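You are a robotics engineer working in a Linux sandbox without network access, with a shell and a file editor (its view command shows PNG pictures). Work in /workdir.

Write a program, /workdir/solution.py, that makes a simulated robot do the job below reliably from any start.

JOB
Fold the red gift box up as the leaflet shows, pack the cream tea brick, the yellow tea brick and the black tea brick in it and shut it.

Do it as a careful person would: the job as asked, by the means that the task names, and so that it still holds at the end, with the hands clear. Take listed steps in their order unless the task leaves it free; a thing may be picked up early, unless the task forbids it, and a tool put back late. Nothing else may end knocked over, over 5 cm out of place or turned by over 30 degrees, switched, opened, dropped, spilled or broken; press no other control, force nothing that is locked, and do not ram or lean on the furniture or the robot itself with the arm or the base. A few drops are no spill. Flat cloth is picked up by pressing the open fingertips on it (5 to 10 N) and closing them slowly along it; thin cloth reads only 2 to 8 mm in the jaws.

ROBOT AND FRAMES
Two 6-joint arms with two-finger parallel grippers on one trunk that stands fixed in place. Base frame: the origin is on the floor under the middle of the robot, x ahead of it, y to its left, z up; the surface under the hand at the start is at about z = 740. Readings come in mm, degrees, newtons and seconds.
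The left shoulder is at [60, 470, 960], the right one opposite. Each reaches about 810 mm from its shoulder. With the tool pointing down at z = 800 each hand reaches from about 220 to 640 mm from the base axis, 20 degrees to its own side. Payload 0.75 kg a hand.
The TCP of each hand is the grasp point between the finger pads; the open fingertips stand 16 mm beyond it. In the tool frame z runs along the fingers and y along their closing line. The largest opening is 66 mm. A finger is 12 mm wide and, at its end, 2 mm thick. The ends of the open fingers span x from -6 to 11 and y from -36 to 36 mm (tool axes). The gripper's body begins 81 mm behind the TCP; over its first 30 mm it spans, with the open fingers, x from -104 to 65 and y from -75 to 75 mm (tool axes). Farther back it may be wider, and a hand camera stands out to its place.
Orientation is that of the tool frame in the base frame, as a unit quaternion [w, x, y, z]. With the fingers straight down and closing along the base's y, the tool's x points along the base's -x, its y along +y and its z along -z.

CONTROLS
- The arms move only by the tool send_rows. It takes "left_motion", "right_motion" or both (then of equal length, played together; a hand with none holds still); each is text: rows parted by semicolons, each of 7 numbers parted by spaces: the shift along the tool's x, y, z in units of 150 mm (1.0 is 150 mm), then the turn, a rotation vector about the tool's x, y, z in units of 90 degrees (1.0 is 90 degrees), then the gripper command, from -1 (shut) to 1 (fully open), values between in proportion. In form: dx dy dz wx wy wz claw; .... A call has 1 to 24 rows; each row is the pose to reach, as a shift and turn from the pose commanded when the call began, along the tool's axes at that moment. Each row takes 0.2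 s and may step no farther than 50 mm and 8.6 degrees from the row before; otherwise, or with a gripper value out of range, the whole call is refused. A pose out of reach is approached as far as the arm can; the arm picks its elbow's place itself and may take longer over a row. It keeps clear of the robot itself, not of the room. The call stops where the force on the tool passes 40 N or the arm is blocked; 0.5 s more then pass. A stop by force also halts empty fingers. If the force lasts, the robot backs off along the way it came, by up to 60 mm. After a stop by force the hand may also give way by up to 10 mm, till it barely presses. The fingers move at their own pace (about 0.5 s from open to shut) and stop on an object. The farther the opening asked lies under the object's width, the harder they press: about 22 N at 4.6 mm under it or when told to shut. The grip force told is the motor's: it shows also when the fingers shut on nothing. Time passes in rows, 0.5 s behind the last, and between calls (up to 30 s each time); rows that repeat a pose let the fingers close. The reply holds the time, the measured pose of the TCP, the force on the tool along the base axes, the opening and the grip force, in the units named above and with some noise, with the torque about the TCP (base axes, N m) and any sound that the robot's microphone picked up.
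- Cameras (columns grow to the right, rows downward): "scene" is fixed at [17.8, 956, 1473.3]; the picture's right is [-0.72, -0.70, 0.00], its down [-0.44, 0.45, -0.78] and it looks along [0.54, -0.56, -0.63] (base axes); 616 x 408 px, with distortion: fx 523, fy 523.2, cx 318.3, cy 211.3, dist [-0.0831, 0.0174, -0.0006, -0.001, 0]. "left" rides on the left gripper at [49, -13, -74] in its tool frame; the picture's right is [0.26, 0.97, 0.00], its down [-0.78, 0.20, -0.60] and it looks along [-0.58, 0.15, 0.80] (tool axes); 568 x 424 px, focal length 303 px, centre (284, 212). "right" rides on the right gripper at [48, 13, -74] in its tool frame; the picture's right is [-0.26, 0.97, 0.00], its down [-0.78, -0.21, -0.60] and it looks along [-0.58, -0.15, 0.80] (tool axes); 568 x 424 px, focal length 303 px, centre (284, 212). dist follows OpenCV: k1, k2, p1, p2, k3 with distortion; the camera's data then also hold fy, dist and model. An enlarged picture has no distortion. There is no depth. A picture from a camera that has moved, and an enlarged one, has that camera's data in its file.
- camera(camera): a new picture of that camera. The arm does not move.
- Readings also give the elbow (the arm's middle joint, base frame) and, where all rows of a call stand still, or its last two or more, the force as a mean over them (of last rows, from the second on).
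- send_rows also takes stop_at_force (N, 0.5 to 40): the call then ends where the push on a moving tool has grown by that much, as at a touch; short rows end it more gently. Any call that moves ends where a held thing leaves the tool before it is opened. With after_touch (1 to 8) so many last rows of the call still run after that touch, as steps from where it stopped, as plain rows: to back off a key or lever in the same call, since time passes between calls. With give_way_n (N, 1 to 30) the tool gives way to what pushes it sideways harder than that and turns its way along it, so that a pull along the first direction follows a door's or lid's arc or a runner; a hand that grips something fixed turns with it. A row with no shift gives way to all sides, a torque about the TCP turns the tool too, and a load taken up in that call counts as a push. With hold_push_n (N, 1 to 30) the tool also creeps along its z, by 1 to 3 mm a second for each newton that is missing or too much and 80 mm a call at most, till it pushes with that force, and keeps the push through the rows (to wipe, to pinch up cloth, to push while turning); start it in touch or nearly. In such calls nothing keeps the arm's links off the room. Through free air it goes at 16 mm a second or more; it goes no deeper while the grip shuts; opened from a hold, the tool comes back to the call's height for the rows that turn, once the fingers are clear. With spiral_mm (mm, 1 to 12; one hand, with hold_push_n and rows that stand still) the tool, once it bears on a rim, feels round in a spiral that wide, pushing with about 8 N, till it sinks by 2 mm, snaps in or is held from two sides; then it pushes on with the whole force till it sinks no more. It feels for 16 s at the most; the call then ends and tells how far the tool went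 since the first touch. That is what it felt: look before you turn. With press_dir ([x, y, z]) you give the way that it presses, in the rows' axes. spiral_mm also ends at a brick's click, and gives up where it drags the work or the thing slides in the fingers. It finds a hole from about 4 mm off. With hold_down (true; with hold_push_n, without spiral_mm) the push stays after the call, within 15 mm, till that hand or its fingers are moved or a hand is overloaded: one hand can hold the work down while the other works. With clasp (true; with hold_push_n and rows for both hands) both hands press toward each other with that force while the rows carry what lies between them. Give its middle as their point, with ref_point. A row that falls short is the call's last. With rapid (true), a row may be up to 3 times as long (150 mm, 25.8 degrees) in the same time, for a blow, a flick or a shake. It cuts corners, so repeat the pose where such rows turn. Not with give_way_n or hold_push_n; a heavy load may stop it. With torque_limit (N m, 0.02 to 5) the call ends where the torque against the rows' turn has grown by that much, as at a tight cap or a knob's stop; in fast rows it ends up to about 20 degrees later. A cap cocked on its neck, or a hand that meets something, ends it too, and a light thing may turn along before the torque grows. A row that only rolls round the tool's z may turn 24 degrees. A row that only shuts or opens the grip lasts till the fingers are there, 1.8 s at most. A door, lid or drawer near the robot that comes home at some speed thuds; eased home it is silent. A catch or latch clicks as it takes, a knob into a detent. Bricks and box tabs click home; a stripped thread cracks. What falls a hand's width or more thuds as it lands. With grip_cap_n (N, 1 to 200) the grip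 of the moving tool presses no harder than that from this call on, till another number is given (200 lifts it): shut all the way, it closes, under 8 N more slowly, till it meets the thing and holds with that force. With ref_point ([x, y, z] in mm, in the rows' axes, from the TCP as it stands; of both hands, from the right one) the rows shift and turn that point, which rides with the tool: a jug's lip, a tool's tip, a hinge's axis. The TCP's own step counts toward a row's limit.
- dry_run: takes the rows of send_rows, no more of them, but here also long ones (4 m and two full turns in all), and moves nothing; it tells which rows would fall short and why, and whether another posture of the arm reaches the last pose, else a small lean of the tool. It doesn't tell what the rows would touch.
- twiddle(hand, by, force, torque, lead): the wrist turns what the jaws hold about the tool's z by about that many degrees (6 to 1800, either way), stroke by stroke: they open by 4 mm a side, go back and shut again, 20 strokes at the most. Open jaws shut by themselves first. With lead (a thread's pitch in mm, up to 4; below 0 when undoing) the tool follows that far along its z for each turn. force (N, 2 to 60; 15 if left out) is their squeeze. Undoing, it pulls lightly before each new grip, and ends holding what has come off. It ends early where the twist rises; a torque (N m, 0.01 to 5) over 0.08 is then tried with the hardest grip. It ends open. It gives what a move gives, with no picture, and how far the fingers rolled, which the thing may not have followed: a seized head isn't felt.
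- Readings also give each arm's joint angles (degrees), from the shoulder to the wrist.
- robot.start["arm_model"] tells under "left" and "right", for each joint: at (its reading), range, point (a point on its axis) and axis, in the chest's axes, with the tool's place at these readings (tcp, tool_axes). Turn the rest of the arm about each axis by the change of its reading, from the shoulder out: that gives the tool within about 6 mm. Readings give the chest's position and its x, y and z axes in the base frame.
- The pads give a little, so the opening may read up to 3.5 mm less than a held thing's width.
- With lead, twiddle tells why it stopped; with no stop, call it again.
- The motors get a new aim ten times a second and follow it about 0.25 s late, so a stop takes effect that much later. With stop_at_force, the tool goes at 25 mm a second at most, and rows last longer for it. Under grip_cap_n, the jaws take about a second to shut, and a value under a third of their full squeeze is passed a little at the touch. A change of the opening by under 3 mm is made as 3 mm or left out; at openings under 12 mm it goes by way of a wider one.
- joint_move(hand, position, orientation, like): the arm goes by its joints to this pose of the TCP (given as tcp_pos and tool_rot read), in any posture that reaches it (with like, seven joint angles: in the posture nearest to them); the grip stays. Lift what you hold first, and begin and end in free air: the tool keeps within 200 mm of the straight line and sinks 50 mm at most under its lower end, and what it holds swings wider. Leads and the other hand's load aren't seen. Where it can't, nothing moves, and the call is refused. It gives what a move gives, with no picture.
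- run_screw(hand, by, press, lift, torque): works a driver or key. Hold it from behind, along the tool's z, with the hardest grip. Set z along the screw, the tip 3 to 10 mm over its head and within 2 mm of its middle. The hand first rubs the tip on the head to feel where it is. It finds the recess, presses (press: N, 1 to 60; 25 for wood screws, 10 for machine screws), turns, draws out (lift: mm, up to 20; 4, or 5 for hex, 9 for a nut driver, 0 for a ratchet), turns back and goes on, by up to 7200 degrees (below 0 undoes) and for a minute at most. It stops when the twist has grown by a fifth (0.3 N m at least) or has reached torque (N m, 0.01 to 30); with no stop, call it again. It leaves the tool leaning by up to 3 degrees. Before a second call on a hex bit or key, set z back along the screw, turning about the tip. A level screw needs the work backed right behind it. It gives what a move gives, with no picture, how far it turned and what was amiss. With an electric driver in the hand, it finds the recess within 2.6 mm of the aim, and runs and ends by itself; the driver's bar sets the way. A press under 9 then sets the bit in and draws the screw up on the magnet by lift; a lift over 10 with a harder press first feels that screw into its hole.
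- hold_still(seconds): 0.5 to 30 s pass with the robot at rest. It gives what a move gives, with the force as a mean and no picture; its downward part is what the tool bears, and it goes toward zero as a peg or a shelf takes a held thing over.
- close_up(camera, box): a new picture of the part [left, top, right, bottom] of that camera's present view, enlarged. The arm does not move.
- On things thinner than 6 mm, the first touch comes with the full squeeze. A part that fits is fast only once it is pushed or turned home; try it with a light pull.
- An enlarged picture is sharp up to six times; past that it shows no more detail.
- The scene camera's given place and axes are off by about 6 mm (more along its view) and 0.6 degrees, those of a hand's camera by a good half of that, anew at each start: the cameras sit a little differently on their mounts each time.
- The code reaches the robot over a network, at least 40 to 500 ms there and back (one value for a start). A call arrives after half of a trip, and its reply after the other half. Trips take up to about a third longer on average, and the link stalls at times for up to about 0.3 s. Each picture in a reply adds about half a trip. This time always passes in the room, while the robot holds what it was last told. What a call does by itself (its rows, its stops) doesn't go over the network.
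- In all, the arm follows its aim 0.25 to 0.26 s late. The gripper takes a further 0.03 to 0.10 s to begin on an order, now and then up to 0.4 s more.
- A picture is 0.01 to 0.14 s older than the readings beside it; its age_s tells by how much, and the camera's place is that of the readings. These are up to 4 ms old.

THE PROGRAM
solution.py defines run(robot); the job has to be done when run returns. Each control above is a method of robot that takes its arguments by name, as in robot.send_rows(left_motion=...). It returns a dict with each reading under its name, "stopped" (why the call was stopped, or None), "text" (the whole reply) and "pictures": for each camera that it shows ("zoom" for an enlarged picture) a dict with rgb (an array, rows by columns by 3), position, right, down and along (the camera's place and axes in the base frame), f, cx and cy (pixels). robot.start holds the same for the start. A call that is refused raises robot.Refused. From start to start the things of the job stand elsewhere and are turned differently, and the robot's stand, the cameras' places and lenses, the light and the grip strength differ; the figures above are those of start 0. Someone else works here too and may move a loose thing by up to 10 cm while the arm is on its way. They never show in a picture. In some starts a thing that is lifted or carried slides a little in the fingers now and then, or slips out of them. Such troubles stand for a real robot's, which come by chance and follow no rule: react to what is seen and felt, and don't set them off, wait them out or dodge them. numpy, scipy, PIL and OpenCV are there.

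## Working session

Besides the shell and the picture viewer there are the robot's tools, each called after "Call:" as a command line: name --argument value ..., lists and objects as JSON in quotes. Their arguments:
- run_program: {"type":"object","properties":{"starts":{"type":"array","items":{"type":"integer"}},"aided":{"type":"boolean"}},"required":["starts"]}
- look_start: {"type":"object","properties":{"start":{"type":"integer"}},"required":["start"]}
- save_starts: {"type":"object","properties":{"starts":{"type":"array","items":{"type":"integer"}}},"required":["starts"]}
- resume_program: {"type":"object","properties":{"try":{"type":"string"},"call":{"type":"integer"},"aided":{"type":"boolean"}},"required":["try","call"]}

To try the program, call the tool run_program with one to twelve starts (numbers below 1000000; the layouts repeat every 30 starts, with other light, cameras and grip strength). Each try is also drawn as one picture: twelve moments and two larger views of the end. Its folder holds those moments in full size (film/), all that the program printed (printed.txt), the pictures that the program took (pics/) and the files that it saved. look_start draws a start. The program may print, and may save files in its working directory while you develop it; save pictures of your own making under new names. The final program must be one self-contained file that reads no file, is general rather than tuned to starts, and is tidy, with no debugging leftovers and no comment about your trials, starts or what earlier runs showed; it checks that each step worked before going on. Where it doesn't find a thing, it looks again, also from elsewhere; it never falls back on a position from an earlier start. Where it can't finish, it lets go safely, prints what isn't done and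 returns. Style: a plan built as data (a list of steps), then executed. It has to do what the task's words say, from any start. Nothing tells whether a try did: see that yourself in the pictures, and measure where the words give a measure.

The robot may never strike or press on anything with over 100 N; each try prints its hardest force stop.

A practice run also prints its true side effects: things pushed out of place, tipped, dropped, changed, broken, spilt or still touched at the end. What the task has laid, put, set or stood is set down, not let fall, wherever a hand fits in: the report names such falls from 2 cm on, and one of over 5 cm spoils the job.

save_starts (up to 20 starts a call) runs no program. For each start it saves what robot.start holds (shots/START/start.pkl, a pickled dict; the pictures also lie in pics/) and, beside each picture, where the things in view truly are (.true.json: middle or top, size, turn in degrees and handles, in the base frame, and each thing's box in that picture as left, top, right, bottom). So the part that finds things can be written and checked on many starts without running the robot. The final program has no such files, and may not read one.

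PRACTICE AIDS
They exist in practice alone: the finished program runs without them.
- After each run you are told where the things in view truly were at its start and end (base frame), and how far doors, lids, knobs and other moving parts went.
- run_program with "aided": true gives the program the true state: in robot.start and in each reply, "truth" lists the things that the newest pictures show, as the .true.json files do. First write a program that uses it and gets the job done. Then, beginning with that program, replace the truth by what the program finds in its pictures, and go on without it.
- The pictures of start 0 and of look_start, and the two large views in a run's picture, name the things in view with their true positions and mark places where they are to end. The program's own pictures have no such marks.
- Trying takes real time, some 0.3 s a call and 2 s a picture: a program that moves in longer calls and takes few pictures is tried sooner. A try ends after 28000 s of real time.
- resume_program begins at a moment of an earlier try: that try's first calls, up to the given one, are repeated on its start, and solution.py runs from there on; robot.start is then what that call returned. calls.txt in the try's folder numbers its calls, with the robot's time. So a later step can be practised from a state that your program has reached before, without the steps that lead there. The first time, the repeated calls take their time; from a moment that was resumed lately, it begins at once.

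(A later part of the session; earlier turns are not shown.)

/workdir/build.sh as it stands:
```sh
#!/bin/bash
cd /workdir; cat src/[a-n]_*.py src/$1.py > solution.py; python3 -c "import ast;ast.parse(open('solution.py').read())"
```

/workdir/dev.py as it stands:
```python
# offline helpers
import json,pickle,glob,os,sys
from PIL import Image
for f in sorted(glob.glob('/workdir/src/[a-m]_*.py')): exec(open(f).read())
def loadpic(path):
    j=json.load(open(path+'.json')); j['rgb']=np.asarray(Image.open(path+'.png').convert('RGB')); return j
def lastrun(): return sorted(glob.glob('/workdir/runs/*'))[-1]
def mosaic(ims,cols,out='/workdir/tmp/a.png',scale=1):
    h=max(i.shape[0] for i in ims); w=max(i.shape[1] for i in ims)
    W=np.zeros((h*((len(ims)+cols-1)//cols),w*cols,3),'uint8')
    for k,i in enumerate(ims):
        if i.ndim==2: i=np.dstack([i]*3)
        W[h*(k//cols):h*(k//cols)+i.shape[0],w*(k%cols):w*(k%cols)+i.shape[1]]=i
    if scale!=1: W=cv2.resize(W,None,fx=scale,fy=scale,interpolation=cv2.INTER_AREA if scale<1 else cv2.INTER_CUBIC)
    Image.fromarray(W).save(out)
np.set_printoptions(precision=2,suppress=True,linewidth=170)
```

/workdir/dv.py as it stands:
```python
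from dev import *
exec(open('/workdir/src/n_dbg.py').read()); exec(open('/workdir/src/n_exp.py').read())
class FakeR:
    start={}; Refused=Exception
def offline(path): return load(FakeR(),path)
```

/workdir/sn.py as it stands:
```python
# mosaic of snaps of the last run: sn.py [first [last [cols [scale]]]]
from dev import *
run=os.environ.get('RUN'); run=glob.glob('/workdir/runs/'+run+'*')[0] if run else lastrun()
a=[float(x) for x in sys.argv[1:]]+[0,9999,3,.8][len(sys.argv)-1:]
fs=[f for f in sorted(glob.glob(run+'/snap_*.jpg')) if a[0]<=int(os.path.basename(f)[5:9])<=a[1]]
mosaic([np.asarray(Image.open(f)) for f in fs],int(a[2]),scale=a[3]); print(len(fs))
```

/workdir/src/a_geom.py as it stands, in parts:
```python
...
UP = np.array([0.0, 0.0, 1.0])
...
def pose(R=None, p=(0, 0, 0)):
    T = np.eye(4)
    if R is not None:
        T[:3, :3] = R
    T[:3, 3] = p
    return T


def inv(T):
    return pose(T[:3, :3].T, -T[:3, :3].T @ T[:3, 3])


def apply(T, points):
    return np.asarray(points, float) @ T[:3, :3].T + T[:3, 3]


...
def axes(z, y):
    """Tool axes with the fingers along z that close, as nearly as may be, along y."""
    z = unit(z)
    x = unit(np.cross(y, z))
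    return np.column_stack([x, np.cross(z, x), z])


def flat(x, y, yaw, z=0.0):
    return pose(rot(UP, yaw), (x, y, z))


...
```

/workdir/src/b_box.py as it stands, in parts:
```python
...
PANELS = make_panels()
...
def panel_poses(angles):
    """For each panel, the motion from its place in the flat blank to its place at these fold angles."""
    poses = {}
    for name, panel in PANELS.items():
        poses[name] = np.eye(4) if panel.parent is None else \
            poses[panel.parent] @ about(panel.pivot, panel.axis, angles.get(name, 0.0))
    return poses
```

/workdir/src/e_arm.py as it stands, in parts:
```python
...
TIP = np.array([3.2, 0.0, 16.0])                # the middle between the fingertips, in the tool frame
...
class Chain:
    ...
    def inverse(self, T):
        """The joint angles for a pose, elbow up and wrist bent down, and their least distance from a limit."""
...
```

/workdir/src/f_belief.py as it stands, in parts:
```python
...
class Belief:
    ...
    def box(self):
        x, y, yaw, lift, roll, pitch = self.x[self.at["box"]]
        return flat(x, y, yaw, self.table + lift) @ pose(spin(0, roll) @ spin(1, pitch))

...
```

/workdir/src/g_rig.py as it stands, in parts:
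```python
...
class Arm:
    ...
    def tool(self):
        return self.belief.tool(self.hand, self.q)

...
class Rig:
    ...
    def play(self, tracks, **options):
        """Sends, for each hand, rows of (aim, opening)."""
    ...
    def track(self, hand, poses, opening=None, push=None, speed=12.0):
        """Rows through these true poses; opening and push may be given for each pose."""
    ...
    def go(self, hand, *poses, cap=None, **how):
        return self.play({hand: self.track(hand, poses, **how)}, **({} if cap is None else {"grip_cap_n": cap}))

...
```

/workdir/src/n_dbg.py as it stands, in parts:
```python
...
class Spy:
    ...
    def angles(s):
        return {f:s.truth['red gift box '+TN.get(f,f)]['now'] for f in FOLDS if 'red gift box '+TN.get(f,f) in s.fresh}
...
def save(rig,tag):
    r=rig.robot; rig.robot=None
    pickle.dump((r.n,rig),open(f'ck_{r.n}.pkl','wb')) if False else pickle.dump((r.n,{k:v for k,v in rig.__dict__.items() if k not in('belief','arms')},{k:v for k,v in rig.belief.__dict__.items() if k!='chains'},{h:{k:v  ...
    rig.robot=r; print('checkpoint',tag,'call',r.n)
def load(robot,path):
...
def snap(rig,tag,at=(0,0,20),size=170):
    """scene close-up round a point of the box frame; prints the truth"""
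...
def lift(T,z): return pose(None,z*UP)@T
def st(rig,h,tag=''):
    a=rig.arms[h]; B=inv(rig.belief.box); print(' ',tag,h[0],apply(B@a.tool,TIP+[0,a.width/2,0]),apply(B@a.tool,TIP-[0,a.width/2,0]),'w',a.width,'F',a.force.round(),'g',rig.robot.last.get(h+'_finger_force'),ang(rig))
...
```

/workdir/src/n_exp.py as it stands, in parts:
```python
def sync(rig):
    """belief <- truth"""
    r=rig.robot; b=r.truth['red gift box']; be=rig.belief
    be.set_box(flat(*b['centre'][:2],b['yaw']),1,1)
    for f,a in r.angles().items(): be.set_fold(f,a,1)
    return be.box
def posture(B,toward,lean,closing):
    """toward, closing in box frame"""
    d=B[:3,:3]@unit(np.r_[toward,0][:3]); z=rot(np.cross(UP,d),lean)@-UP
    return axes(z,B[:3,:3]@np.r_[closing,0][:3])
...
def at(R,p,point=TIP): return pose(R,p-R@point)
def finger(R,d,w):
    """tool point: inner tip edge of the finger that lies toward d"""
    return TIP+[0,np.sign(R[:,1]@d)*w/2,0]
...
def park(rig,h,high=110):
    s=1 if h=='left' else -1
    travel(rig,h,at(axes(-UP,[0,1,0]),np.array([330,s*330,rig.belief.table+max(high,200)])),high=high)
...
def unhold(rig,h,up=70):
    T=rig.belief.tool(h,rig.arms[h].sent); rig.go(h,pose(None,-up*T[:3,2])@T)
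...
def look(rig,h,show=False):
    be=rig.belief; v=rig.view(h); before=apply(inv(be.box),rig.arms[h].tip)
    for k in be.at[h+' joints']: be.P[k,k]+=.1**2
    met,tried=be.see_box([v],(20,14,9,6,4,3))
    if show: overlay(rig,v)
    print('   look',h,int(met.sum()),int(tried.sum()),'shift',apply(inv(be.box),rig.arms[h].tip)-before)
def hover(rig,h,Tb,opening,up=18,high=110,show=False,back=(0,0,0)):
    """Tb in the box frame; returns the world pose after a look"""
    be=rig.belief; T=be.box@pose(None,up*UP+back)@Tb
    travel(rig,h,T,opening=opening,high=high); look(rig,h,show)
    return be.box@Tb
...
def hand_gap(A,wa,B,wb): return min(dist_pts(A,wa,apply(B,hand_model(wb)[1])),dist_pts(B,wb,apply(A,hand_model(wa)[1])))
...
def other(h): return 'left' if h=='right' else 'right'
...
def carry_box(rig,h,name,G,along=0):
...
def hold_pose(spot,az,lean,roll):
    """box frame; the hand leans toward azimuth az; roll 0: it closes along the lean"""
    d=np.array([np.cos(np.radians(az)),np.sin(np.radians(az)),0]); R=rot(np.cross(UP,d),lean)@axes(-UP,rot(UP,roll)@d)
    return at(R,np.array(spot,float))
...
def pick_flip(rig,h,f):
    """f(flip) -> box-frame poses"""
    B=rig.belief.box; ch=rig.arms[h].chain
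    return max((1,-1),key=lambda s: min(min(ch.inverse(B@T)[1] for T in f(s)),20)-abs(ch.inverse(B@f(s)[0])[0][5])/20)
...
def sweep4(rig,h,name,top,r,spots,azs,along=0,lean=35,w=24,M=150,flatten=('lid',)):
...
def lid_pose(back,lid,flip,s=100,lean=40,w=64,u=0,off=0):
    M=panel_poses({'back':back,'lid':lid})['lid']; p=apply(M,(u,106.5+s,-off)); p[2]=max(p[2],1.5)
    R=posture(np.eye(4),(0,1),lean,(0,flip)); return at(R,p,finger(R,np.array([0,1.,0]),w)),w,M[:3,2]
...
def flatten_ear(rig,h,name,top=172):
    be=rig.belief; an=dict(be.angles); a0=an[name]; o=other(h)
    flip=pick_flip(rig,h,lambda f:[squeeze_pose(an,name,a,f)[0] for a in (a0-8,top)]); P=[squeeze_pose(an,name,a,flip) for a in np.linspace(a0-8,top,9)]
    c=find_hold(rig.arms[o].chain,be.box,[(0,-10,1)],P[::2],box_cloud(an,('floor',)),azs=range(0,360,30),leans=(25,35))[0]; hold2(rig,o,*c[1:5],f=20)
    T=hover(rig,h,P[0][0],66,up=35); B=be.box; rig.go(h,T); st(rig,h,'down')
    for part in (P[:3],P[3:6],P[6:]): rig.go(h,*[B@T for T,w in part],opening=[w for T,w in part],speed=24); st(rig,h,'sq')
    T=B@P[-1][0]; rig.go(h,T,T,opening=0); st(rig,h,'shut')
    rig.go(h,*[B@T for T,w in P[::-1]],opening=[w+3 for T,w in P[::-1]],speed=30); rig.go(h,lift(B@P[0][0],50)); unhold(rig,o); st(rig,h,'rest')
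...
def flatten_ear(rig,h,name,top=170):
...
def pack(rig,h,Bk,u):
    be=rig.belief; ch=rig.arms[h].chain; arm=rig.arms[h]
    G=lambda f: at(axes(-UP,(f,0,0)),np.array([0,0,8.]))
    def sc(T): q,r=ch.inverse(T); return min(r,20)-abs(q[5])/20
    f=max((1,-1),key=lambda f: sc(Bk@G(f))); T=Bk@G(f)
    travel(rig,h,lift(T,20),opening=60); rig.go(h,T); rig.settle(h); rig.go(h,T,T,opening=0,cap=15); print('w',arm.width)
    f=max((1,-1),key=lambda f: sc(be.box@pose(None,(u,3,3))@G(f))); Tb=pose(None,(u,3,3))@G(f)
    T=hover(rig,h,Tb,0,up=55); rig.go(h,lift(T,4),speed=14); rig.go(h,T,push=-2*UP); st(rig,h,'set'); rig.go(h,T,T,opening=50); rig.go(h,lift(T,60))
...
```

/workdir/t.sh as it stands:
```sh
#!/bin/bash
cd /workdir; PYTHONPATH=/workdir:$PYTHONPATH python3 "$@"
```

```bash
cd /workdir; head -48 runs/052_start12/printed.txt | cut -c1-190; python3 sn.py 500 9999 3 0.7
```

```text
[437 678s] pre box [415, -82, 742] 1 tilt 0 front=89 top=80 inner=98 lid=5 rs=88 rbe=75 ls=88 lbe=76 lw=81
   look left 60 67 shift [-1.8  0.2  0.6]
  under l [  0.6 248.6   1.1] [  0.6 229.   14.9] w 24.0 F [-8.  7.  7.] g 0.0 | [415, -82] t0 front=89 top=80 inner=99 lid=5 rs=89 rbe=76 rw=84 ls=89 lbe=76 lw=82
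hold ((-20, 145, 1), 270, 35, 315, 29, 14, 15, 28)
  held l [  1.1 247.5   0.9] [  1.  227.9  14.7] w 24.0 F [-5.  3.  4.] g 0.4 | [415, -81] t4 flap=15
  f0 f[-3.  4.] lag[-2.  2.] l [  0.1 243.6  14.7] [ -0.  223.4  28.7] w 24.6 F [  1.   3. -13.] g 2.5 | [415, -80] t4 flap=38
  f0 f[-4.  6.] lag[-1.  1.] l [  0.3 243.1  15.4] [  0.2 222.9  29.4] w 24.6 F [ -0.   4. -12.] g 2.3 | [415, -80] t4 flap=40
  f5 f[-7.  4.] lag[-2.  1.] l [  0.2 228.9  26.3] [  0.2 208.5  40.6] w 24.9 F [-4.  6. -6.] g 3.0 | [415, -80] t4 flap=72
  f5 f[-9.  4.] lag[-0. -0.] l [  0.4 227.4  27.4] [  0.3 207.   41.7] w 24.9 F [-6.  7. -6.] g 2.9 | [415, -80] t4 flap=76
  f10 f[-9. -0.] lag[-0. -1.] l [  0.2 208.4  26.7] [ -0.1 188.5  40.7] w 24.3 F [-8.  9.  5.] g 1.1 | [415, -80] t4 flap=116
  f15 f[-7. -4.] lag[ 0. -1.] l [  0.2 194.7  13.7] [  0.1 175.1  27.6] w 24.0 F [-6.  8.  7.] g 0.0 | [415, -80] t4 flap=157
  f20 f[-5. -5.] lag[ 0. -3.] l [  0.2 192.1   7. ] [  0.1 172.6  20.9] w 24.0 F [-10.  11.  14.] g 0.0 | [415, -80] t4 flap=172
  f20 f[-7. -8.] lag[ 0. -3.] l [  0.3 192.1   7. ] [  0.2 172.5  20.8] w 24.0 F [-13.  13.  16.] g 0.0 | [415, -80] t4 
  rest l [ -0.1 237.6  78.2] [ -0.2 217.9  91.9] w 24.0 F [ 8. -5. -6.] g 0.2 | [416, -82] t0 flap=93
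[458 708s] flap box [416, -82, 742] 1 tilt 0 front=89 top=80 inner=98 back=0 lid=5 flap=93 rs=88 rbe=75 rw=83 ls=88 lbe=76 lw=81
carry 18.953085091925274
   look right 30 52 shift [ 0.8 -0.9 -0.5]
[476 739s] L1 box [467, 0, 742] 90 tilt 0 front=89 top=80 inner=98 lid=5 flap=93 rs=88 rbe=75 ls=88 lbe=76 lw=81
checkpoint L1 call 476
hold ((np.float64(50.0), -10, 1), 60, 15, 45, 15, 18, 18, 74)
   look right 38 69 shift [ 0.1  0.4 -0.2]
  down r [-75.7  79.   27.3] [-112.5   32.    26.1] w 59.7 F [2. 4. 4.] g 0.1 | [468, 0] t0 
  sq r [-73.2  60.2  26.3] [-108.2   32.    25.4] w 45.0 F [-11. -12.   2.] g 0.2 | [468, 0] t0 ls=91 lbe=101
  sq r [-80.4  41.4  25.6] [-104.3   33.3   25.2] w 25.2 F [-3. -1.  3.] g 0.3 | [468, 0] t0 lbe=140
  sq r [-94.8  33.5  24.6] [-103.2   32.7   24.3] w 8.4 F [ 4.  5. -6.] g 0.2 | [468, 0] t0 lbe=171
  shut r [-96.7  33.8  25.2] [-102.4   33.3   25. ] w 5.7 F [ 6.  6. -1.] g 33.4 | [468, 0] t0 
  rest r [-76.   79.7  77.9] [-114.4   30.1   76.7] w 62.7 F [-2. -1. -6.] g 0.0 | [467, 2] t0 lbe=93
[498 779s] ears box [467, 2, 742] 91 tilt 0 front=89 top=80 inner=98 lid=5 flap=93 rs=88 rbe=75 rw=83 ls=90 lbe=92
hold ((np.float64(-50.0), -10, 1), 120, 15, 135, 15, 17, 17, 74)
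   look left 36 74 shift [-0.2  3.  -0.6]
  down l [115.3  31.1  27. ] [78.7 78.6 28. ] w 60.0 F [ 2. -2.  4.] g 0.1 | [467, 2] t0 
  sq l [108.7  32.3  27. ] [73.7 60.5 27.9] w 45.0 F [-10.  10.   3.] g 0.6 | [467, 2] t0 rbe=101
  sq l [104.5  32.5  27.1] [80.4 40.9 27.7] w 25.5 F [-6.  4.  3.] g 0.0 | [467, 2] t0 rs=91 rbe=142
  sq l [101.8  32.   26.3] [93.7 32.8 26.5] w 8.1 F [  8. -10.  -6.] g 0.9 | [467, 2] t0 rbe=172
  shut l [101.5  32.1  26.8] [95.5 32.6 26.9] w 6.0 F [ 11. -12.   1.] g 32.6 | [467, 2] t0 
  rest l [115.3  29.2  78.4] [76.7 79.3 79.4] w 63.3 F [ 2. -0. -5.] g 0.1 | [466, 1] t0 rs=90 rbe=94
[519 815s] ears box [466, 1, 742] 90 tilt 0 front=89 top=80 inner=98 lid=6 flap=93 rs=90 rbe=93 ls=90 lbe=92 lw=81
carry 18.346264595123657
   look right 46 59 shift [-0.2  0.2  0.4]
[536 846s] L4 box [414, -41, 742] 1 tilt 0 front=89 top=80 inner=98 lid=6 flap=93 rs=90 rbe=93 rw=83 ls=90 lbe=92 lw=81
checkpoint L4 call 539
hold ((0, -10, 1), 290, 30, 90, 33, -7, 20, 25)
   look left 88 99 shift [-1.2  0.5  0.5]
  under l [  0.1 209.3   9. ] [  0.2 160.5  49.4] w 63.3 F [-7.  5.  4.] g 0.3 | [414, -41] t0 top=95 inner=84 lid=8 rfe=90
  f0 f[-1.  3.] lag[-0. -1.] l [  0.8 195.   53. ] [  0.8 146.6  93.7] w 63.3 F [-1.  1. -6.] g 0.8 | [414, -42] t5 back=6 lid=14
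  f3 f[-3.  1.] lag[-1.  0.] l [  0.8 164.   97.5] [  0.6 115.2 138.4] w 63.6 F [ 1.  2. -7.] g 1.0 | [414, -42] t5 back=19 lid=26
  f6 f[-5. -0.] lag[-1. -0.] l [  0.6 121.5 125.2] [  0.7  72.8 166.2] w 63.6 F [-8.  9.  1.] g 0.5 | [414, -42] t5 back=41
  f9 f[-6. -1.] lag[-0.  1.] l [ -0.9  73.4 136.7] [ -1.3  24.8 177.3] w 63.3 F [-10.  10.   0.] g 0.4 | [414, -42] t4 back=64
6
```

View /workdir/tmp/a.png

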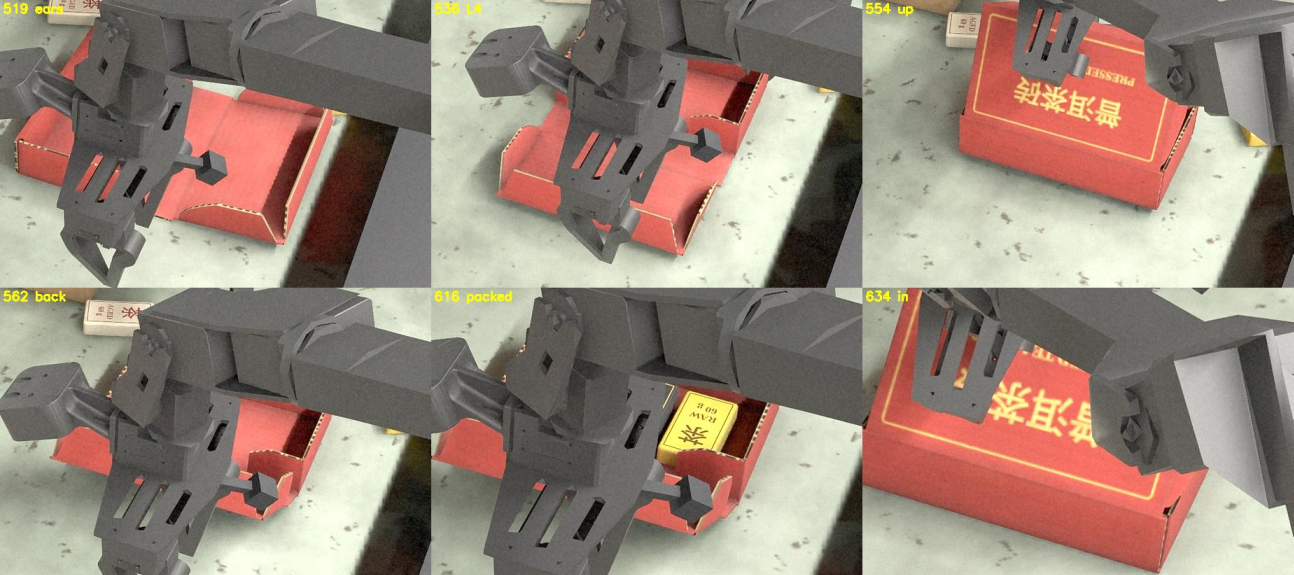

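```bash
cd /workdir
cat >> src/n_exp.py <<'EOF'
def horn(rig,o,u=-15,v=-51.5):
    fo=pick_flip(rig,o,lambda f:[hold_pose((u,v,47.5),270,40,90+90*f)]); H=hold_pose((u,v,47.5),270,40,90+90*fo)
    T=hover(rig,o,H,0,up=12); rig.go(o,T,T,push=[-7*UP,-13*UP]); st(rig,o,'horn'); return H
def back_up(rig,h,top=20):
    be=rig.belief; o=other(h); an=dict(be.angles); b0=max(an['back'],0); l0=an['lid']
    path=lambda f:[lid_pose(a,l0+min((a-b0)/2,12),f,s=np.interp(a,[b0,60],[103,92]),u=20) for a in np.linspace(b0,90,14)]+[lid_pose(90,top,f,s=92,u=20)]
    flip=pick_flip(rig,h,lambda f:[p[0] for p in path(f)]); P=path(flip)
    horn(rig,o)
    T=hover(rig,h,pose(None,(0,26,0))@P[0][0],64,up=25); B=be.box; rig.go(h,T); rig.go(h,B@P[0][0],speed=6); st(rig,h,'under')
    for part in (P[:7],P[7:]): rig.go(h,*[B@T for T,w,n in part],push=[B[:3,:3]@n*3 for T,w,n in part]); st(rig,h)
    rig.go(h,*[B@p[0] for p in P[:1:-1]],speed=16); T=B@P[2][0]; rig.go(h,pose(None,-75*T[:3,2])@T); unhold(rig,o); st(rig,h,'rest')
def shut(rig,h):
    be=rig.belief; o=other(h); an=dict(be.angles)
    flip=pick_flip(rig,h,lambda f:[p[0] for p in sum(shut_path(f,25,an['back'],an['lid']),[])]); P,Q=shut_path(flip,25,an['back'],an['lid'])
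    H=horn(rig,o,-20); print('gap',min(hand_gap(T,w,H,0) for T,w,n in Q))
    T0=pose(None,(0,4,-5))@P[0][0]; T=hover(rig,h,pose(None,-45*T0[:3,2])@T0,64,up=0,high=150); B=be.box; rig.go(h,B@T0); st(rig,h,'under')
    def push(path):
        rig.go(h,*[B@T for T,w,n in path],opening=[w for T,w,n in path],push=[B[:3,:3]@n*3 for T,w,n in path]); st(rig,h)
    push(P[:5]); push(P[5:]); save(rig,'upright')
    for k in range(0,len(Q),2):
        push(Q[k:k+2])
        if rig.robot.angles().get('lid',90)<25+5*k-12: break
    st(rig,o); snap(rig,'in',(0,-20,40),130); save(rig,'in')
def shut_path(flip,u,b0,l0):
    P=[lid_pose(a,l0+12*(a-b0)/(90-b0),flip,s=np.interp(a,[b0,70],[100,92]),u=u) for a in np.linspace(b0,90,10)]
    Q=[lid_pose(90,l,flip,s=np.interp(l,[25,55],[92,76]),w=np.interp(l,[55,70],[64,0]),u=u) for l in np.arange(25,81,5)]
    return P,Q
EOF
cat > src/x_2.py <<'EOF'
def run(robot):
    rig=load(robot,'043_start12/ck_368.pkl'); be=rig.belief
    snap(rig,'pre',(0,100,20),220); B=sync(rig)
    for h,o,s in (('right','left',-1),('left','right',1)):
        name=o+' wing'; P=PANELS[name]; along=(175-P.pivot[1])*P.axis[1]
        park(rig,o); sweep4(rig,h,name,178,27,[(-s*u,172,1) for u in (25,45)],[90+90*s+d for d in (-20,0,20)],along); snap(rig,'swept',(0,150,0),200); sync(rig)
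        if be.angles[name]<88: return
    park(rig,'right'); park(rig,'left'); save(rig,'wings')
    carry_box(rig,'right','left side',flat(470,0,90,be.table),along=0); snap(rig,'L1',(0,100,20),220); sync(rig)
    for h in ('right','left'):
        park(rig,h); flatten_ear(rig,h,other(h)+' back ear'); park(rig,h); snap(rig,'ears',(0,100,20),220); sync(rig)
    park(rig,'left'); park(rig,'right'); carry_box(rig,'right','left side',flat(415,-60,0,be.table),along=0); snap(rig,'L4',(0,100,20),220); sync(rig); park(rig,'right'); save(rig,'L4')
    sweep4(rig,'left','flap',178,27,[(u,v,1) for u in (-20,0) for v in (145,)],[250,270,290],0); snap(rig,'flap',(0,150,0),200); sync(rig); save(rig,'flap')
    if be.angles['flap']<86: return
    park(rig,'right'); park(rig,'left')
    back_up(rig,'left'); park(rig,'left',200); snap(rig,'back',(0,60,60),200); sync(rig); park(rig,'right')
    for (x,y,a),u in (((256,-159,30),-52),((307,-217,138),1),((573,-171,110),53)):
        pack(rig,'right',flat(x,y,a,be.table),u)
    park(rig,'right'); snap(rig,'packed',(0,30,20),170); sync(rig); save(rig,'packed')
    shut(rig,'left')
EOF
./build.sh x_2
```

```text
(no output)
```

Call:
resume_program --try "043_start12" --call 368 --aided true

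```text
start 12: the program ran to its end; ended at 967 s after 242 calls; force stops 0; side effects: brick box lid is still touched; brick box flap is still touched; brick box roll is still touched; picture: runs/053_start12/film.png
truly, at the start (base frame, mm): red gift box middle [406.0, 112.0, 741.0], turned 31.0 degrees; tea brick middle [551.0, -61.0, 749.0], turned 58.0 degrees; red gift box inside top [405.0, 113.0, 743.0], turned 31.0 degrees; tea brick middle [279.0, -153.0, 749.0], turned 10.0 degrees; tea brick middle [368.0, -188.0, 749.0], turned 105.0 degrees; red gift box back wall middle [363.0, 185.0, 741.0], turned to -0.0 degrees (shut 90.0, open 0.0); red gift box left back ear middle [257.0, 121.0, 741.0], turned to 0.0 degrees (shut 90.0, open 0.0); red gift box left side middle [299.0, 49.0, 741.0], turned to 0.0 degrees (shut 90.0, open 0.0); red gift box lid middle [323.0, 253.0, 741.0], turned to -0.0 degrees (shut 90.0, open 0.0); red gift box left lid wing middle [224.0, 197.0, 741.0], turned to 0.0 degrees (shut 90.0, open 0.0); red gift box left front ear middle [343.0, -26.0, 741.0], turned to -0.0 degrees (shut 90.0, open 0.0); red gift box front wall middle [449.0, 39.0, 741.0], turned to -0.0 degrees (shut 90.0, open 0.0); red gift box lid flap middle [285.0, 317.0, 741.0], turned to 0.0 degrees (shut 90.0, open 0.0); red gift box right back ear middle [470.0, 247.0, 741.0], turned to 0.0 degrees (shut 90.0, open 0.0); red gift box right lid wing middle [419.0, 313.0, 741.0], turned to 0.0 degrees (shut 90.0, open 0.0); red gift box wall top middle [462.0, 17.0, 741.0], turned to -0.0 degrees (shut 90.0, open 0.0)
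truly, at the end (base frame, mm): red gift box middle [410.0, -64.0, 741.0], turned 0.0 degrees; tea brick middle [464.0, -59.0, 752.0], turned -179.0 degrees; tea brick middle [408.0, -62.0, 752.0], turned -179.0 degrees; red gift box wall top middle [410.0, -122.0, 786.0], turned to 94.5 degrees (shut 90.0, open 0.0); red gift box lid flap middle [410.0, -113.0, 792.0], turned to 103.1 degrees (shut 90.0, open 0.0); red gift box lid middle [410.0, -58.0, 798.0], turned to 77.6 degrees (shut 90.0, open 0.0); red gift box front wall middle [410.0, -126.0, 764.0], turned to 90.2 degrees (shut 90.0, open 0.0); red gift box inner wall middle [410.0, -119.0, 764.0], turned to 84.6 degrees (shut 90.0, open 0.0); red gift box right lid wing middle [506.0, -64.0, 783.0], turned to 93.4 degrees (shut 90.0, open 0.0); red gift box back wall middle [409.0, -3.0, 764.0], turned to 90.5 degrees (shut 90.0, open 0.0); red gift box right front ear middle [483.0, -122.0, 764.0], turned to 89.8 degrees (shut 90.0, open 0.0); red gift box right side middle [511.0, -64.0, 764.0], turned to 89.8 degrees (shut 90.0, open 0.0); red gift box right back ear middle [486.0, -7.0, 764.0], turned to 93.7 degrees (shut 90.0, open 0.0); red gift box left lid wing middle [313.0, -65.0, 783.0], turned to 92.4 degrees (shut 90.0, open 0.0); red gift box left side middle [308.0, -65.0, 764.0], turned to 90.3 degrees (shut 90.0, open 0.0); red gift box left back ear middle [333.0, -8.0, 764.0], turned to 93.5 degrees (shut 90.0, open 0.0)
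truly, parts that move: red gift box back wall turns from 90 (shut) to 0 (open) degrees: -0 at the start, -0.9 to 90.7 on the way, 90.5 at the end; red gift box left back ear turns from 90 (shut) to 0 (open) degrees: 0 at the start, 0 to 172 on the way, 93.5 at the end; red gift box left side turns from 90 (shut) to 0 (open) degrees: 0 at the start, 0 to 91.7 on the way, 90.3 at the end; red gift box lid turns from 90 (shut) to 0 (open) degrees: -0 at the start, -0 to 77.6 on the way, 77.6 at the end; red gift box left lid wing turns from 90 (shut) to 0 (open) degrees: 0 at the start, 0 to 172 on the way, 92.4 at the end; red gift box left front ear turns from 90 (shut) to 0 (open) degrees: -0 at the start, -0 to -0 on the way, -0 at the end; red gift box front wall turns from 90 (shut) to 0 (open) degrees: -0 at the start, -0 to 90.6 on the way, 90.2 at the end; red gift box lid flap turns from 90 (shut) to 0 (open) degrees: 0 at the start, 0 to 172 on the way, 103.1 at the end
e=90
   l [ 21.7 147.9 113.3] [ 21.2  98.5 155.3] w 64.8 F [-9.  9.  1.] g 0.4 | [415, -61] t1 front=91 top=88 inner=91 back=33 lid=26
   l [ 20.2  31.9 132.7] [ 20.  -17.3 174.4] w 64.5 F [-11.  13.  -0.] g 0.3 | [415, -61] t0 front=89 back=88 lid=23
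  rest l [ 20.1 245.  112.2] [ 19.8 195.7 153.7] w 64.5 F [ 9. -4. -5.] g 0.2 | [414, -64] t0 back=29 lid=8 flap=91
[546 873s] back box [414, -64, 741] 1 tilt 0 front=89 top=88 inner=90 back=28 lid=7 flap=91 rs=89 rfe=89 rbe=93 ls=90 lbe=93 lw=92
w 43.5
   look right 25 47 shift [ 1.  -0.1 -0.1]
  set r [-73.4   1.5   9.8] [-29.9   1.2   9.7] w 43.5 F [ 4.  4. 10.] g 13.0 | [414, -64] t0 
w 43.5
   look right 18 20 shift [ 0.4 -0.   0.1]
  set r [-22.6   1.8   8.7] [20.9  1.7  8.6] w 43.5 F [-0.  1.  6.] g 12.6 | [414, -64] t0 
w 43.5
   look right 32 78 shift [ 1.7 -0.9  1.2]
  set r [29.   2.7  7.1] [72.5  2.8  7. ] w 43.5 F [4. 3. 3.] g 12.1 | [410, -64] t0 
[593 945s] packed box [409, -64, 741] 1 tilt 0 front=89 top=88 inner=90 lid=7 flap=91 rs=89 rfe=89 rw=93 ls=90 lbe=93 lw=92
checkpoint packed call 593
   look right 26 46 shift [-1.3 -0.  -0.5]
  horn r [-22.8 -51.8  45.4] [-22.8 -51.8  45.4] w 0.0 F [ 1. -1. 16.] g 14.0 | [409, -64] t0 front=91 top=90 inner=90
gap 12.767182008799011
   look left 109 133 shift [ 1.2 -0.4 -0.2]
  under l [ 25.4 188.1  76.3] [ 25.2 138.5 117.6] w 64.5 F [-9.  5.  3.] g 0.1 | [409, -64] t0 top=93 inner=86
   l [ 25.  121.2 128. ] [ 24.5  72.  169.7] w 64.5 F [-10.   8.  -0.] g 0.7 | [409, -64] t0 lid=12
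   l [ 24.5  32.  132.5] [ 24.1 -17.2 174.2] w 64.5 F [-12.  13.  -0.] g 0.8 | [409, -64] t0 back=90 lid=18
checkpoint upright call 603
   l [ 26.2  17.8 125.4] [ 25.8 -31.4 167.2] w 64.5 F [-12.  14.   2.] g 0.1 | [409, -64] t0 lid=28
   l [ 26.2   8.7 113. ] [ 25.8 -40.2 154.6] w 64.2 F [-11.  14.   3.] g 0.1 | [409, -64] t0 lid=38
   l [ 25.9   1.6 100.2] [ 25.4 -47.3 141.7] w 64.2 F [-10.  12.   4.] g 0.0 | [409, -64] t0 lid=47
   l [25.1 -3.6 84.7] [ 25.  -35.7 111.7] w 42.0 F [ 3. -3.  6.] g 0.0 | [409, -64] t0 lid=59
   l [ 25.9 -14.   85. ] [ 25.9 -14.   85. ] w 0.0 F [ 6. -6. 14.] g 25.8 | [410, -64] t0 top=94 inner=85 lid=62
   l [ 25.7 -14.6  64.8] [ 25.7 -14.6  64.8] w 0.0 F [-7.  7.  6.] g 26.2 | [410, -64] t0 lid=76 flap=103
   r [-23.2 -52.   44.8] [-23.2 -52.   44.8] w 0.0 F [-1. -2. 15.] g 13.3 | [410, -64] t0 
[610 966s] in box [410, -64, 741] 0 tilt 0 front=90 top=94 inner=84 back=90 lid=77 flap=103 rs=89 rfe=89 rbe=93 rw=93 lw=92
checkpoint in call 610
```

```bash
cd /workdir; cat > src/x_2.py <<'EOF'
def run(robot):
    rig=load(robot,'053_start12/ck_610.pkl'); be=rig.belief; h,o='left','right'
    snap(rig,'pre',(0,-20,40),130); B=sync(rig); flip=np.sign((inv(B)@rig.arms[h].tool)[1,1])
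    unhold(rig,o,80); st(rig,h,'alone')
    for l,s,f in ((82,80,4),(86,90,5),(90,98,6),(90,98,10),(90,98,15),(90,98,22)):
        T,w,n=lid_pose(90,l,flip,s=s,w=0,u=25,off=1.5); rig.go(h,B@T,B@T,push=-f*UP); st(rig,h,f)
    snap(rig,'pressed',(0,-20,40),130)
    for z in (3,8,20,60): rig.go(h,lift(B@T,z)); st(rig,h,z)
    park(rig,o,200); park(rig,h,200); rig.robot.hold_still(seconds=3); snap(rig,'end',(0,-20,40),130)
EOF
./build.sh x_2
```

```text
(no output)
```

Call:
resume_program --try "053_start12" --call 610 --aided true

```text
start 12: the program ran to its end; ended at 994 s after 21 calls; force stops 0; side effects: none; picture: runs/054_start12/film.png
truly, at the start (base frame, mm): red gift box middle [406.0, 112.0, 741.0], turned 31.0 degrees; tea brick middle [551.0, -61.0, 749.0], turned 58.0 degrees; red gift box inside top [405.0, 113.0, 743.0], turned 31.0 degrees; tea brick middle [279.0, -153.0, 749.0], turned 10.0 degrees; tea brick middle [368.0, -188.0, 749.0], turned 105.0 degrees; red gift box back wall middle [363.0, 185.0, 741.0], turned to -0.0 degrees (shut 90.0, open 0.0); red gift box left back ear middle [257.0, 121.0, 741.0], turned to 0.0 degrees (shut 90.0, open 0.0); red gift box left side middle [299.0, 49.0, 741.0], turned to 0.0 degrees (shut 90.0, open 0.0); red gift box lid middle [323.0, 253.0, 741.0], turned to -0.0 degrees (shut 90.0, open 0.0); red gift box left lid wing middle [224.0, 197.0, 741.0], turned to 0.0 degrees (shut 90.0, open 0.0); red gift box left front ear middle [343.0, -26.0, 741.0], turned to -0.0 degrees (shut 90.0, open 0.0); red gift box front wall middle [449.0, 39.0, 741.0], turned to -0.0 degrees (shut 90.0, open 0.0); red gift box lid flap middle [285.0, 317.0, 741.0], turned to 0.0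 degrees (shut 90.0, open 0.0); red gift box right back ear middle [470.0, 247.0, 741.0], turned to 0.0 degrees (shut 90.0, open 0.0); red gift box right lid wing middle [419.0, 313.0, 741.0], turned to 0.0 degrees (shut 90.0, open 0.0); red gift box wall top middle [462.0, 17.0, 741.0], turned to -0.0 degrees (shut 90.0, open 0.0)
truly, at the end (base frame, mm): red gift box middle [409.0, -68.0, 741.0], turned 0.0 degrees; tea brick middle [463.0, -63.0, 752.0], turned -179.0 degrees; red gift box wall top middle [410.0, -126.0, 786.0], turned to 94.5 degrees (shut 90.0, open 0.0); red gift box front wall middle [410.0, -130.0, 764.0], turned to 89.4 degrees (shut 90.0, open 0.0); red gift box left side middle [308.0, -68.0, 764.0], turned to 90.3 degrees (shut 90.0, open 0.0); red gift box lid flap middle [409.0, -24.0, 880.0], turned to 93.2 degrees (shut 90.0, open 0.0); red gift box left lid wing middle [313.0, -10.0, 830.0], turned to 92.4 degrees (shut 90.0, open 0.0); red gift box lid middle [409.0, 7.0, 831.0], turned to 53.3 degrees (shut 90.0, open 0.0); red gift box right side middle [511.0, -67.0, 764.0], turned to 89.8 degrees (shut 90.0, open 0.0); red gift box left back ear middle [333.0, -10.0, 764.0], turned to 89.4 degrees (shut 90.0, open 0.0); red gift box right lid wing middle [505.0, -9.0, 830.0], turned to 93.3 degrees (shut 90.0, open 0.0); red gift box back wall middle [409.0, 8.0, 759.0], turned to 51.5 degrees (shut 90.0, open 0.0); samples carton middle [708.0, -310.0, 815.0], turned -88.0 degrees; red gift box right back ear middle [485.0, -8.0, 764.0], turned to 88.3 degrees (shut 90.0, open 0.0); lid core middle [255.0, -680.0, 758.0], turned -84.0 degrees; leaflet middle [700.0, 476.0, 873.0], turned -91.0 degrees
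truly, parts that move: red gift box back wall turns from 90 (shut) to 0 (open) degrees: -0 at the start, -0.9 to 90.7 on the way, 51.5 at the end; red gift box left back ear turns from 90 (shut) to 0 (open) degrees: 0 at the start, 0 to 172 on the way, 89.4 at the end; red gift box left side turns from 90 (shut) to 0 (open) degrees: 0 at the start, 0 to 91.7 on the way, 90.3 at the end; red gift box lid turns from 90 (shut) to 0 (open) degrees: -0 at the start, -0 to 92.7 on the way, 53.3 at the end; red gift box left lid wing turns from 90 (shut) to 0 (open) degrees: 0 at the start, 0 to 172 on the way, 92.4 at the end; red gift box left front ear turns from 90 (shut) to 0 (open) degrees: -0 at the start, -0 to 90.1 on the way, 89.6 at the end; red gift box front wall turns from 90 (shut) to 0 (open) degrees: -0 at the start, -0 to 90.6 on the way, 89.4 at the end; red gift box lid flap turns from 90 (shut) to 0 (open) degrees: 0 at the start, 0 to 172 on the way, 93.2 at the end
[611 967s] pre box [410, -64, 741] 0 tilt 0 front=90 top=94 inner=84 back=90 lid=77 flap=103 rs=89 rbe=93 rw=93 ls=90 lfe=89 lw=92
  alone l [ 24.7 -14.2  62.2] [ 24.7 -14.2  62.2] w 0.0 F [-6.  6.  5.] g 25.5 | [409, -66] t0 front=89 top=94 inner=85 back=90 lid=78 flap=97 rs=90 rbe=94 rw=93 lfe=90 lbe=93 lw=92
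  4 l [ 24.4 -15.5  57. ] [ 24.4 -15.5  57. ] w 0.0 F [-12.  13.   4.] g 25.4 | [409, -66] t0 lid=82 flap=96
  5 l [ 25.  -24.6  48.6] [ 25.  -24.6  48.6] w 0.0 F [-12.  14.   4.] g 25.9 | [409, -67] t0 lid=89 flap=93
  6 l [ 25.9 -32.7  42.5] [ 25.9 -32.7  42.5] w 0.0 F [-12.  15.   6.] g 26.4 | [409, -68] t0 lid=93
  10 l [ 25.8 -33.1  42.3] [ 25.8 -33.1  42.3] w 0.0 F [-9. 12. 10.] g 26.1 | [409, -68] t0 
  15 l [ 25.8 -33.1  42.2] [ 25.8 -33.1  42.2] w 0.0 F [ 0.  3. 12.] g 25.8 | [409, -68] t0 
  22 l [ 25.8 -33.1  42.1] [ 25.8 -33.1  42.1] w 0.0 F [-1.  3. 18.] g 26.0 | [409, -68] t0 
[619 975s] pressed box [409, -68, 741] 0 tilt 0 front=89 top=94 inner=84 back=90 lid=92 flap=93 rs=89 rbe=93 rw=93 lfe=89 lbe=93 lw=92
  3 l [ 26.3 -36.   55.5] [ 26.3 -36.   55.5] w 0.0 F [-1.  2. -5.] g 25.6 | [409, -68] t0 lid=86
  8 l [ 26.3 -36.1  59.1] [ 26.3 -36.1  59.1] w 0.0 F [ 2. -1. -6.] g 25.8 | [409, -68] t0 back=88 lid=85
  20 l [ 27.  -36.8  72.2] [ 27.  -36.8  72.2] w 0.0 F [ 4. -4. -5.] g 25.3 | [409, -68] t0 back=86 lid=80 rbe=93
  60 l [ 26.  -36.6 111.2] [ 26.  -36.6 111.2] w 0.0 F [-0.  0. -5.] g 26.0 | [409, -68] t0 back=78 lid=61 rbe=89 ls=90
[631 994s] end box [409, -68, 741] 0 tilt 0 front=89 top=94 inner=84 back=51 lid=53 flap=93 rs=89 rw=93 ls=90 lfe=89 lbe=89 lw=92
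```

```bash
cd /workdir; grep -n checkpoint runs/053_start12/printed.txt
cat >> src/n_exp.py <<'EOF'
def back_up(rig,h,top=52):
    be=rig.belief; o=other(h); an=dict(be.angles); b0=max(an['back'],0); l0=an['lid']
    path=lambda f:[lid_pose(a,l0+min((a-b0)/2,12),f,s=np.interp(a,[b0,60],[103,92]),u=20,lean=np.interp(a,[0,40],[42,50])) for a in np.linspace(b0,90,14)]+[lid_pose(90,l,f,s=np.interp(l,[20,50],[92,84]),u=20,lean=50) for l in np.linspace(25,top,5)]
    flip=pick_flip(rig,h,lambda f:[p[0] for p in path(f)]); P=path(flip)
    H=horn(rig,o); print('gap',min(hand_gap(T,w,H,0) for T,w,n in P))
    T=hover(rig,h,pose(None,(0,40,0))@P[0][0],64,up=25); B=be.box; rig.go(h,T); rig.go(h,B@P[0][0],speed=6); st(rig,h,'under')
    for part in (P[:7],P[7:14],P[14:]): rig.go(h,*[B@T for T,w,n in part],push=[B[:3,:3]@n*3 for T,w,n in part]); st(rig,h)
    rig.go(h,*[B@p[0] for p in P[:3:-1]],speed=16); T=B@P[4][0]; rig.go(h,pose(None,-75*T[:3,2])@T); unhold(rig,o); st(rig,h,'rest')
def vee_pose(back,lid,flip,u=20,w=60):
    s=np.interp(back+lid,[60,110,135,156,180],[85,66,55,50,50]); M=panel_poses({'back':back,'lid':lid})['lid']; p=apply(M,(u,106.5+s,-1.5))
    lean=50 if back+lid<125 else np.degrees(np.arccos(np.clip((64.5-p[1])/w,0.64,.93)))
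    w=w if lean>22 else min(w,(64.5-p[1])/.93)
    R=posture(np.eye(4),(0,1),lean,(0,flip)); return at(R,p,finger(R,np.array([0,-1.,0]),w)),w,M[:3,2]
def tuck_pose(lid,flap,flip,r=27,u=-15,off=0):
    M=panel_poses({'back':90,'lid':lid,'flap':flap})['flap']; p=apply(M,(u,219.5+r,-1.5-off))
    return hold_pose(p,270,48,90+90*flip),0,M[:3,2]
def shut(rig,h,top=106):
    be=rig.belief; o=other(h); an=dict(be.angles); b0,l0=an['back'],an['lid']
    path=lambda f:[vee_pose(a,l0+10*(a-b0)/(90-b0),f) for a in np.linspace(b0,90,9)]+[vee_pose(90,l,f) for l in np.linspace(l0+14,45,3)]
    flip=pick_flip(rig,h,lambda f:[p[0] for p in path(f)]+[vee_pose(90,90,f)[0]]); P=path(flip)
    H=horn(rig,o,-20); print('gap',min(hand_gap(T,w,H,0) for T,w,n in P))
    T0=pose(None,(0,14,-4))@P[0][0]; T=hover(rig,h,pose(None,(0,30,0))@T0,60,up=0,high=150); B=be.box; rig.go(h,B@T0); st(rig,h,'under')
    def push(path,f=4):
        rig.go(h,*[B@T for T,w,n in path],opening=[w for T,w,n in path],push=[B[:3,:3]@n*f for T,w,n in path]); st(rig,h)
    push(P[:5],2); push(P[5:9]); push(P[9:]); save(rig,'upright')
    T=be.tool(o,rig.arms[o].sent); rig.go(o,pose(None,B[:3,:3]@(0,-45,12))@T); st(rig,h,'alone')
    push([vee_pose(90,l,flip) for l in (50,55,59,63)]); snap(rig,'vee',(0,-20,40),130); sync(rig); save(rig,'vee')
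    tuck(rig,h,flip,top)
def tuck(rig,h,flip,top):
    be=rig.belief; o=other(h); f0=be.angles['flap']; l=be.angles['lid']; B=be.box
    fo=pick_flip(rig,o,lambda f:[tuck_pose(l,a,f)[0] for a in (f0,top)])
    T=B@tuck_pose(l,f0,fo,off=16)[0]; rig.go(o,pose(None,B[:3,:3]@(0,-30,-5))@T,T); look(rig,o,True); B=be.box
    for part in np.array_split(np.linspace(f0,top,9),3):
        Q=[tuck_pose(l,a,fo) for a in part]; rig.go(o,*[B@T for T,w,n in Q],push=[B[:3,:3]@n*(a-f0)/8 for a,(T,w,n) in zip(part,Q)]); st(rig,o,'flap')
    save(rig,'pushed')
    for part in np.array_split(np.linspace(l,78,7)[1:],3):
        V=[vee_pose(90,a,flip) for a in part]; Q=[tuck_pose(a,top-np.interp(a,[72,78],[0,4]),fo,r=np.interp(a,[70,78],[27,18])) for a in part]
        rig.play({h:rig.track(h,[B@T for T,w,n in V],opening=[w for T,w,n in V],push=[B[:3,:3]@(n*5+[0,-5,0]) for T,w,n in V],speed=999),o:rig.track(o,[B@T for T,w,n in Q],push=[B[:3,:3]@n*7 for T,w,n in Q],speed=999)}); st(rig,o,'down'); st(rig,h)
    snap(rig,'in',(0,-20,40),130); save(rig,'in')
    unhold(rig,o,70); st(rig,h,'alone')
    for a,f in ((84,8),(90,12),(92,18)):
        T,w,n=vee_pose(90,a,flip); rig.go(h,B@T,B@T,opening=w,push=-f*UP); st(rig,h,f)
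    for z in (0,8,50): rig.go(h,pose(None,B[:3,:3]@(0,z/2,z))@B@T); st(rig,h,z)
    park(rig,o,200); park(rig,h,200); rig.robot.hold_still(seconds=5); snap(rig,'end',(0,-20,40),130)
EOF
cat > src/x_2.py <<'EOF'
def run(robot):
    rig=load(robot,'053_start12/ck_CK.pkl'); be=rig.belief
    snap(rig,'pre',(0,100,20),220); B=sync(rig)
    sweep4(rig,'left','flap',100,27,[(u,v,1) for u in (-20,0) for v in (150,)],[250,270,290],0); snap(rig,'flap',(0,150,0),200); sync(rig); save(rig,'flap')
    park(rig,'right'); park(rig,'left')
    back_up(rig,'left'); park(rig,'left',200); snap(rig,'back',(0,60,60),200); sync(rig); park(rig,'right'); save(rig,'back')
    if be.angles['back']<25: return
    for (x,y,a),u in (((256,-159,30),-52),((307,-217,138),0),((573,-171,110),52)):
        pack(rig,'right',flat(x,y,a,be.table),u)
    park(rig,'right'); snap(rig,'packed',(0,30,20),170); sync(rig); save(rig,'packed')
    shut(rig,'left')
EOF
python3 - <<'EOF'
import re
s=open('/workdir/src/n_exp.py').read()
s=s.replace("f=max((1,-1),key=lambda f: sc(be.box@pose(None,(u,3,3))@G(f))); Tb","f=max((1,-1),key=lambda f: G(f)[1,0]); Tb")
open('/workdir/src/n_exp.py','w').write(s)
EOF
cat > tmp/t.py <<'EOF'
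from dv import *
import glob
rig=offline('053_start12/ck_593.pkl'); be=rig.belief; B=be.box
for f in (1,-1):
    print(f,[(round(rig.arms['left'].chain.inverse(B@vee_pose(b,l,f)[0])[1]),round(vee_pose(b,l,f)[1]),round(np.degrees(np.arccos(-vee_pose(b,l,f)[0][2,2])))) for b,l in ((40,22),(90,32),(90,45),(90,63),(90,78),(90,92))])
    print([round(rig.arms['right'].chain.inverse(B@tuck_pose(l,a,f)[0])[1]) for l,a in ((63,50),(63,106),(78,102))])
    T=B@pose(None,(0,3,3))@at(axes(-UP,(f,0,0)),np.array([0,0,8.])); print('pack',(inv(B)@T)[1,0],rig.arms['right'].chain.inverse(T))
for l in (45,63,78,92):
    T,w,n=vee_pose(90,l,1); print(l,apply(T,TIP+[0,w/2,0]),apply(T,TIP-[0,w/2,0]))
EOF
./t.sh tmp/t.py
```

```text
32:checkpoint wings call 428
57:checkpoint L4 call 502
71:checkpoint flap call 521
90:checkpoint packed call 593
98:checkpoint upright call 603
107:checkpoint in call 610
1 [(34, 60, 50), (27, 60, 50), (25, 60, 48), (23, 60, 39), (20, 60, 31), (18, 60, 28)]
[35, 34, 33]
pack 1.0 (array([ 49.3,  50.5,  67.2,   0. ,  62.4, 138.3]), 19.539047307066113)
-1 [(25, 60, 50), (8, 60, 50), (5, 60, 48), (7, 60, 39), (21, 60, 31), (19, 60, 28)]
[28, 30, 33]
pack -1.0 (array([ 49.8,  51.4,  65.2,   0. ,  63.4, -41.2]), 18.562219021909137)
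45 [20.  64.5 42.6] [20.  24.7 87.5]
63 [20.  64.5 34.7] [20.  17.7 72.2]
78 [20.  64.5 28.7] [20.  13.2 59.8]
92 [20.  64.5 19.8] [20.  11.4 47.8]
```

```bash
cd /workdir; sed -i 's/ck_CK/ck_502/' src/x_2.py; ./build.sh x_2; grep -c "def tuck" solution.py
```

```text
2
```

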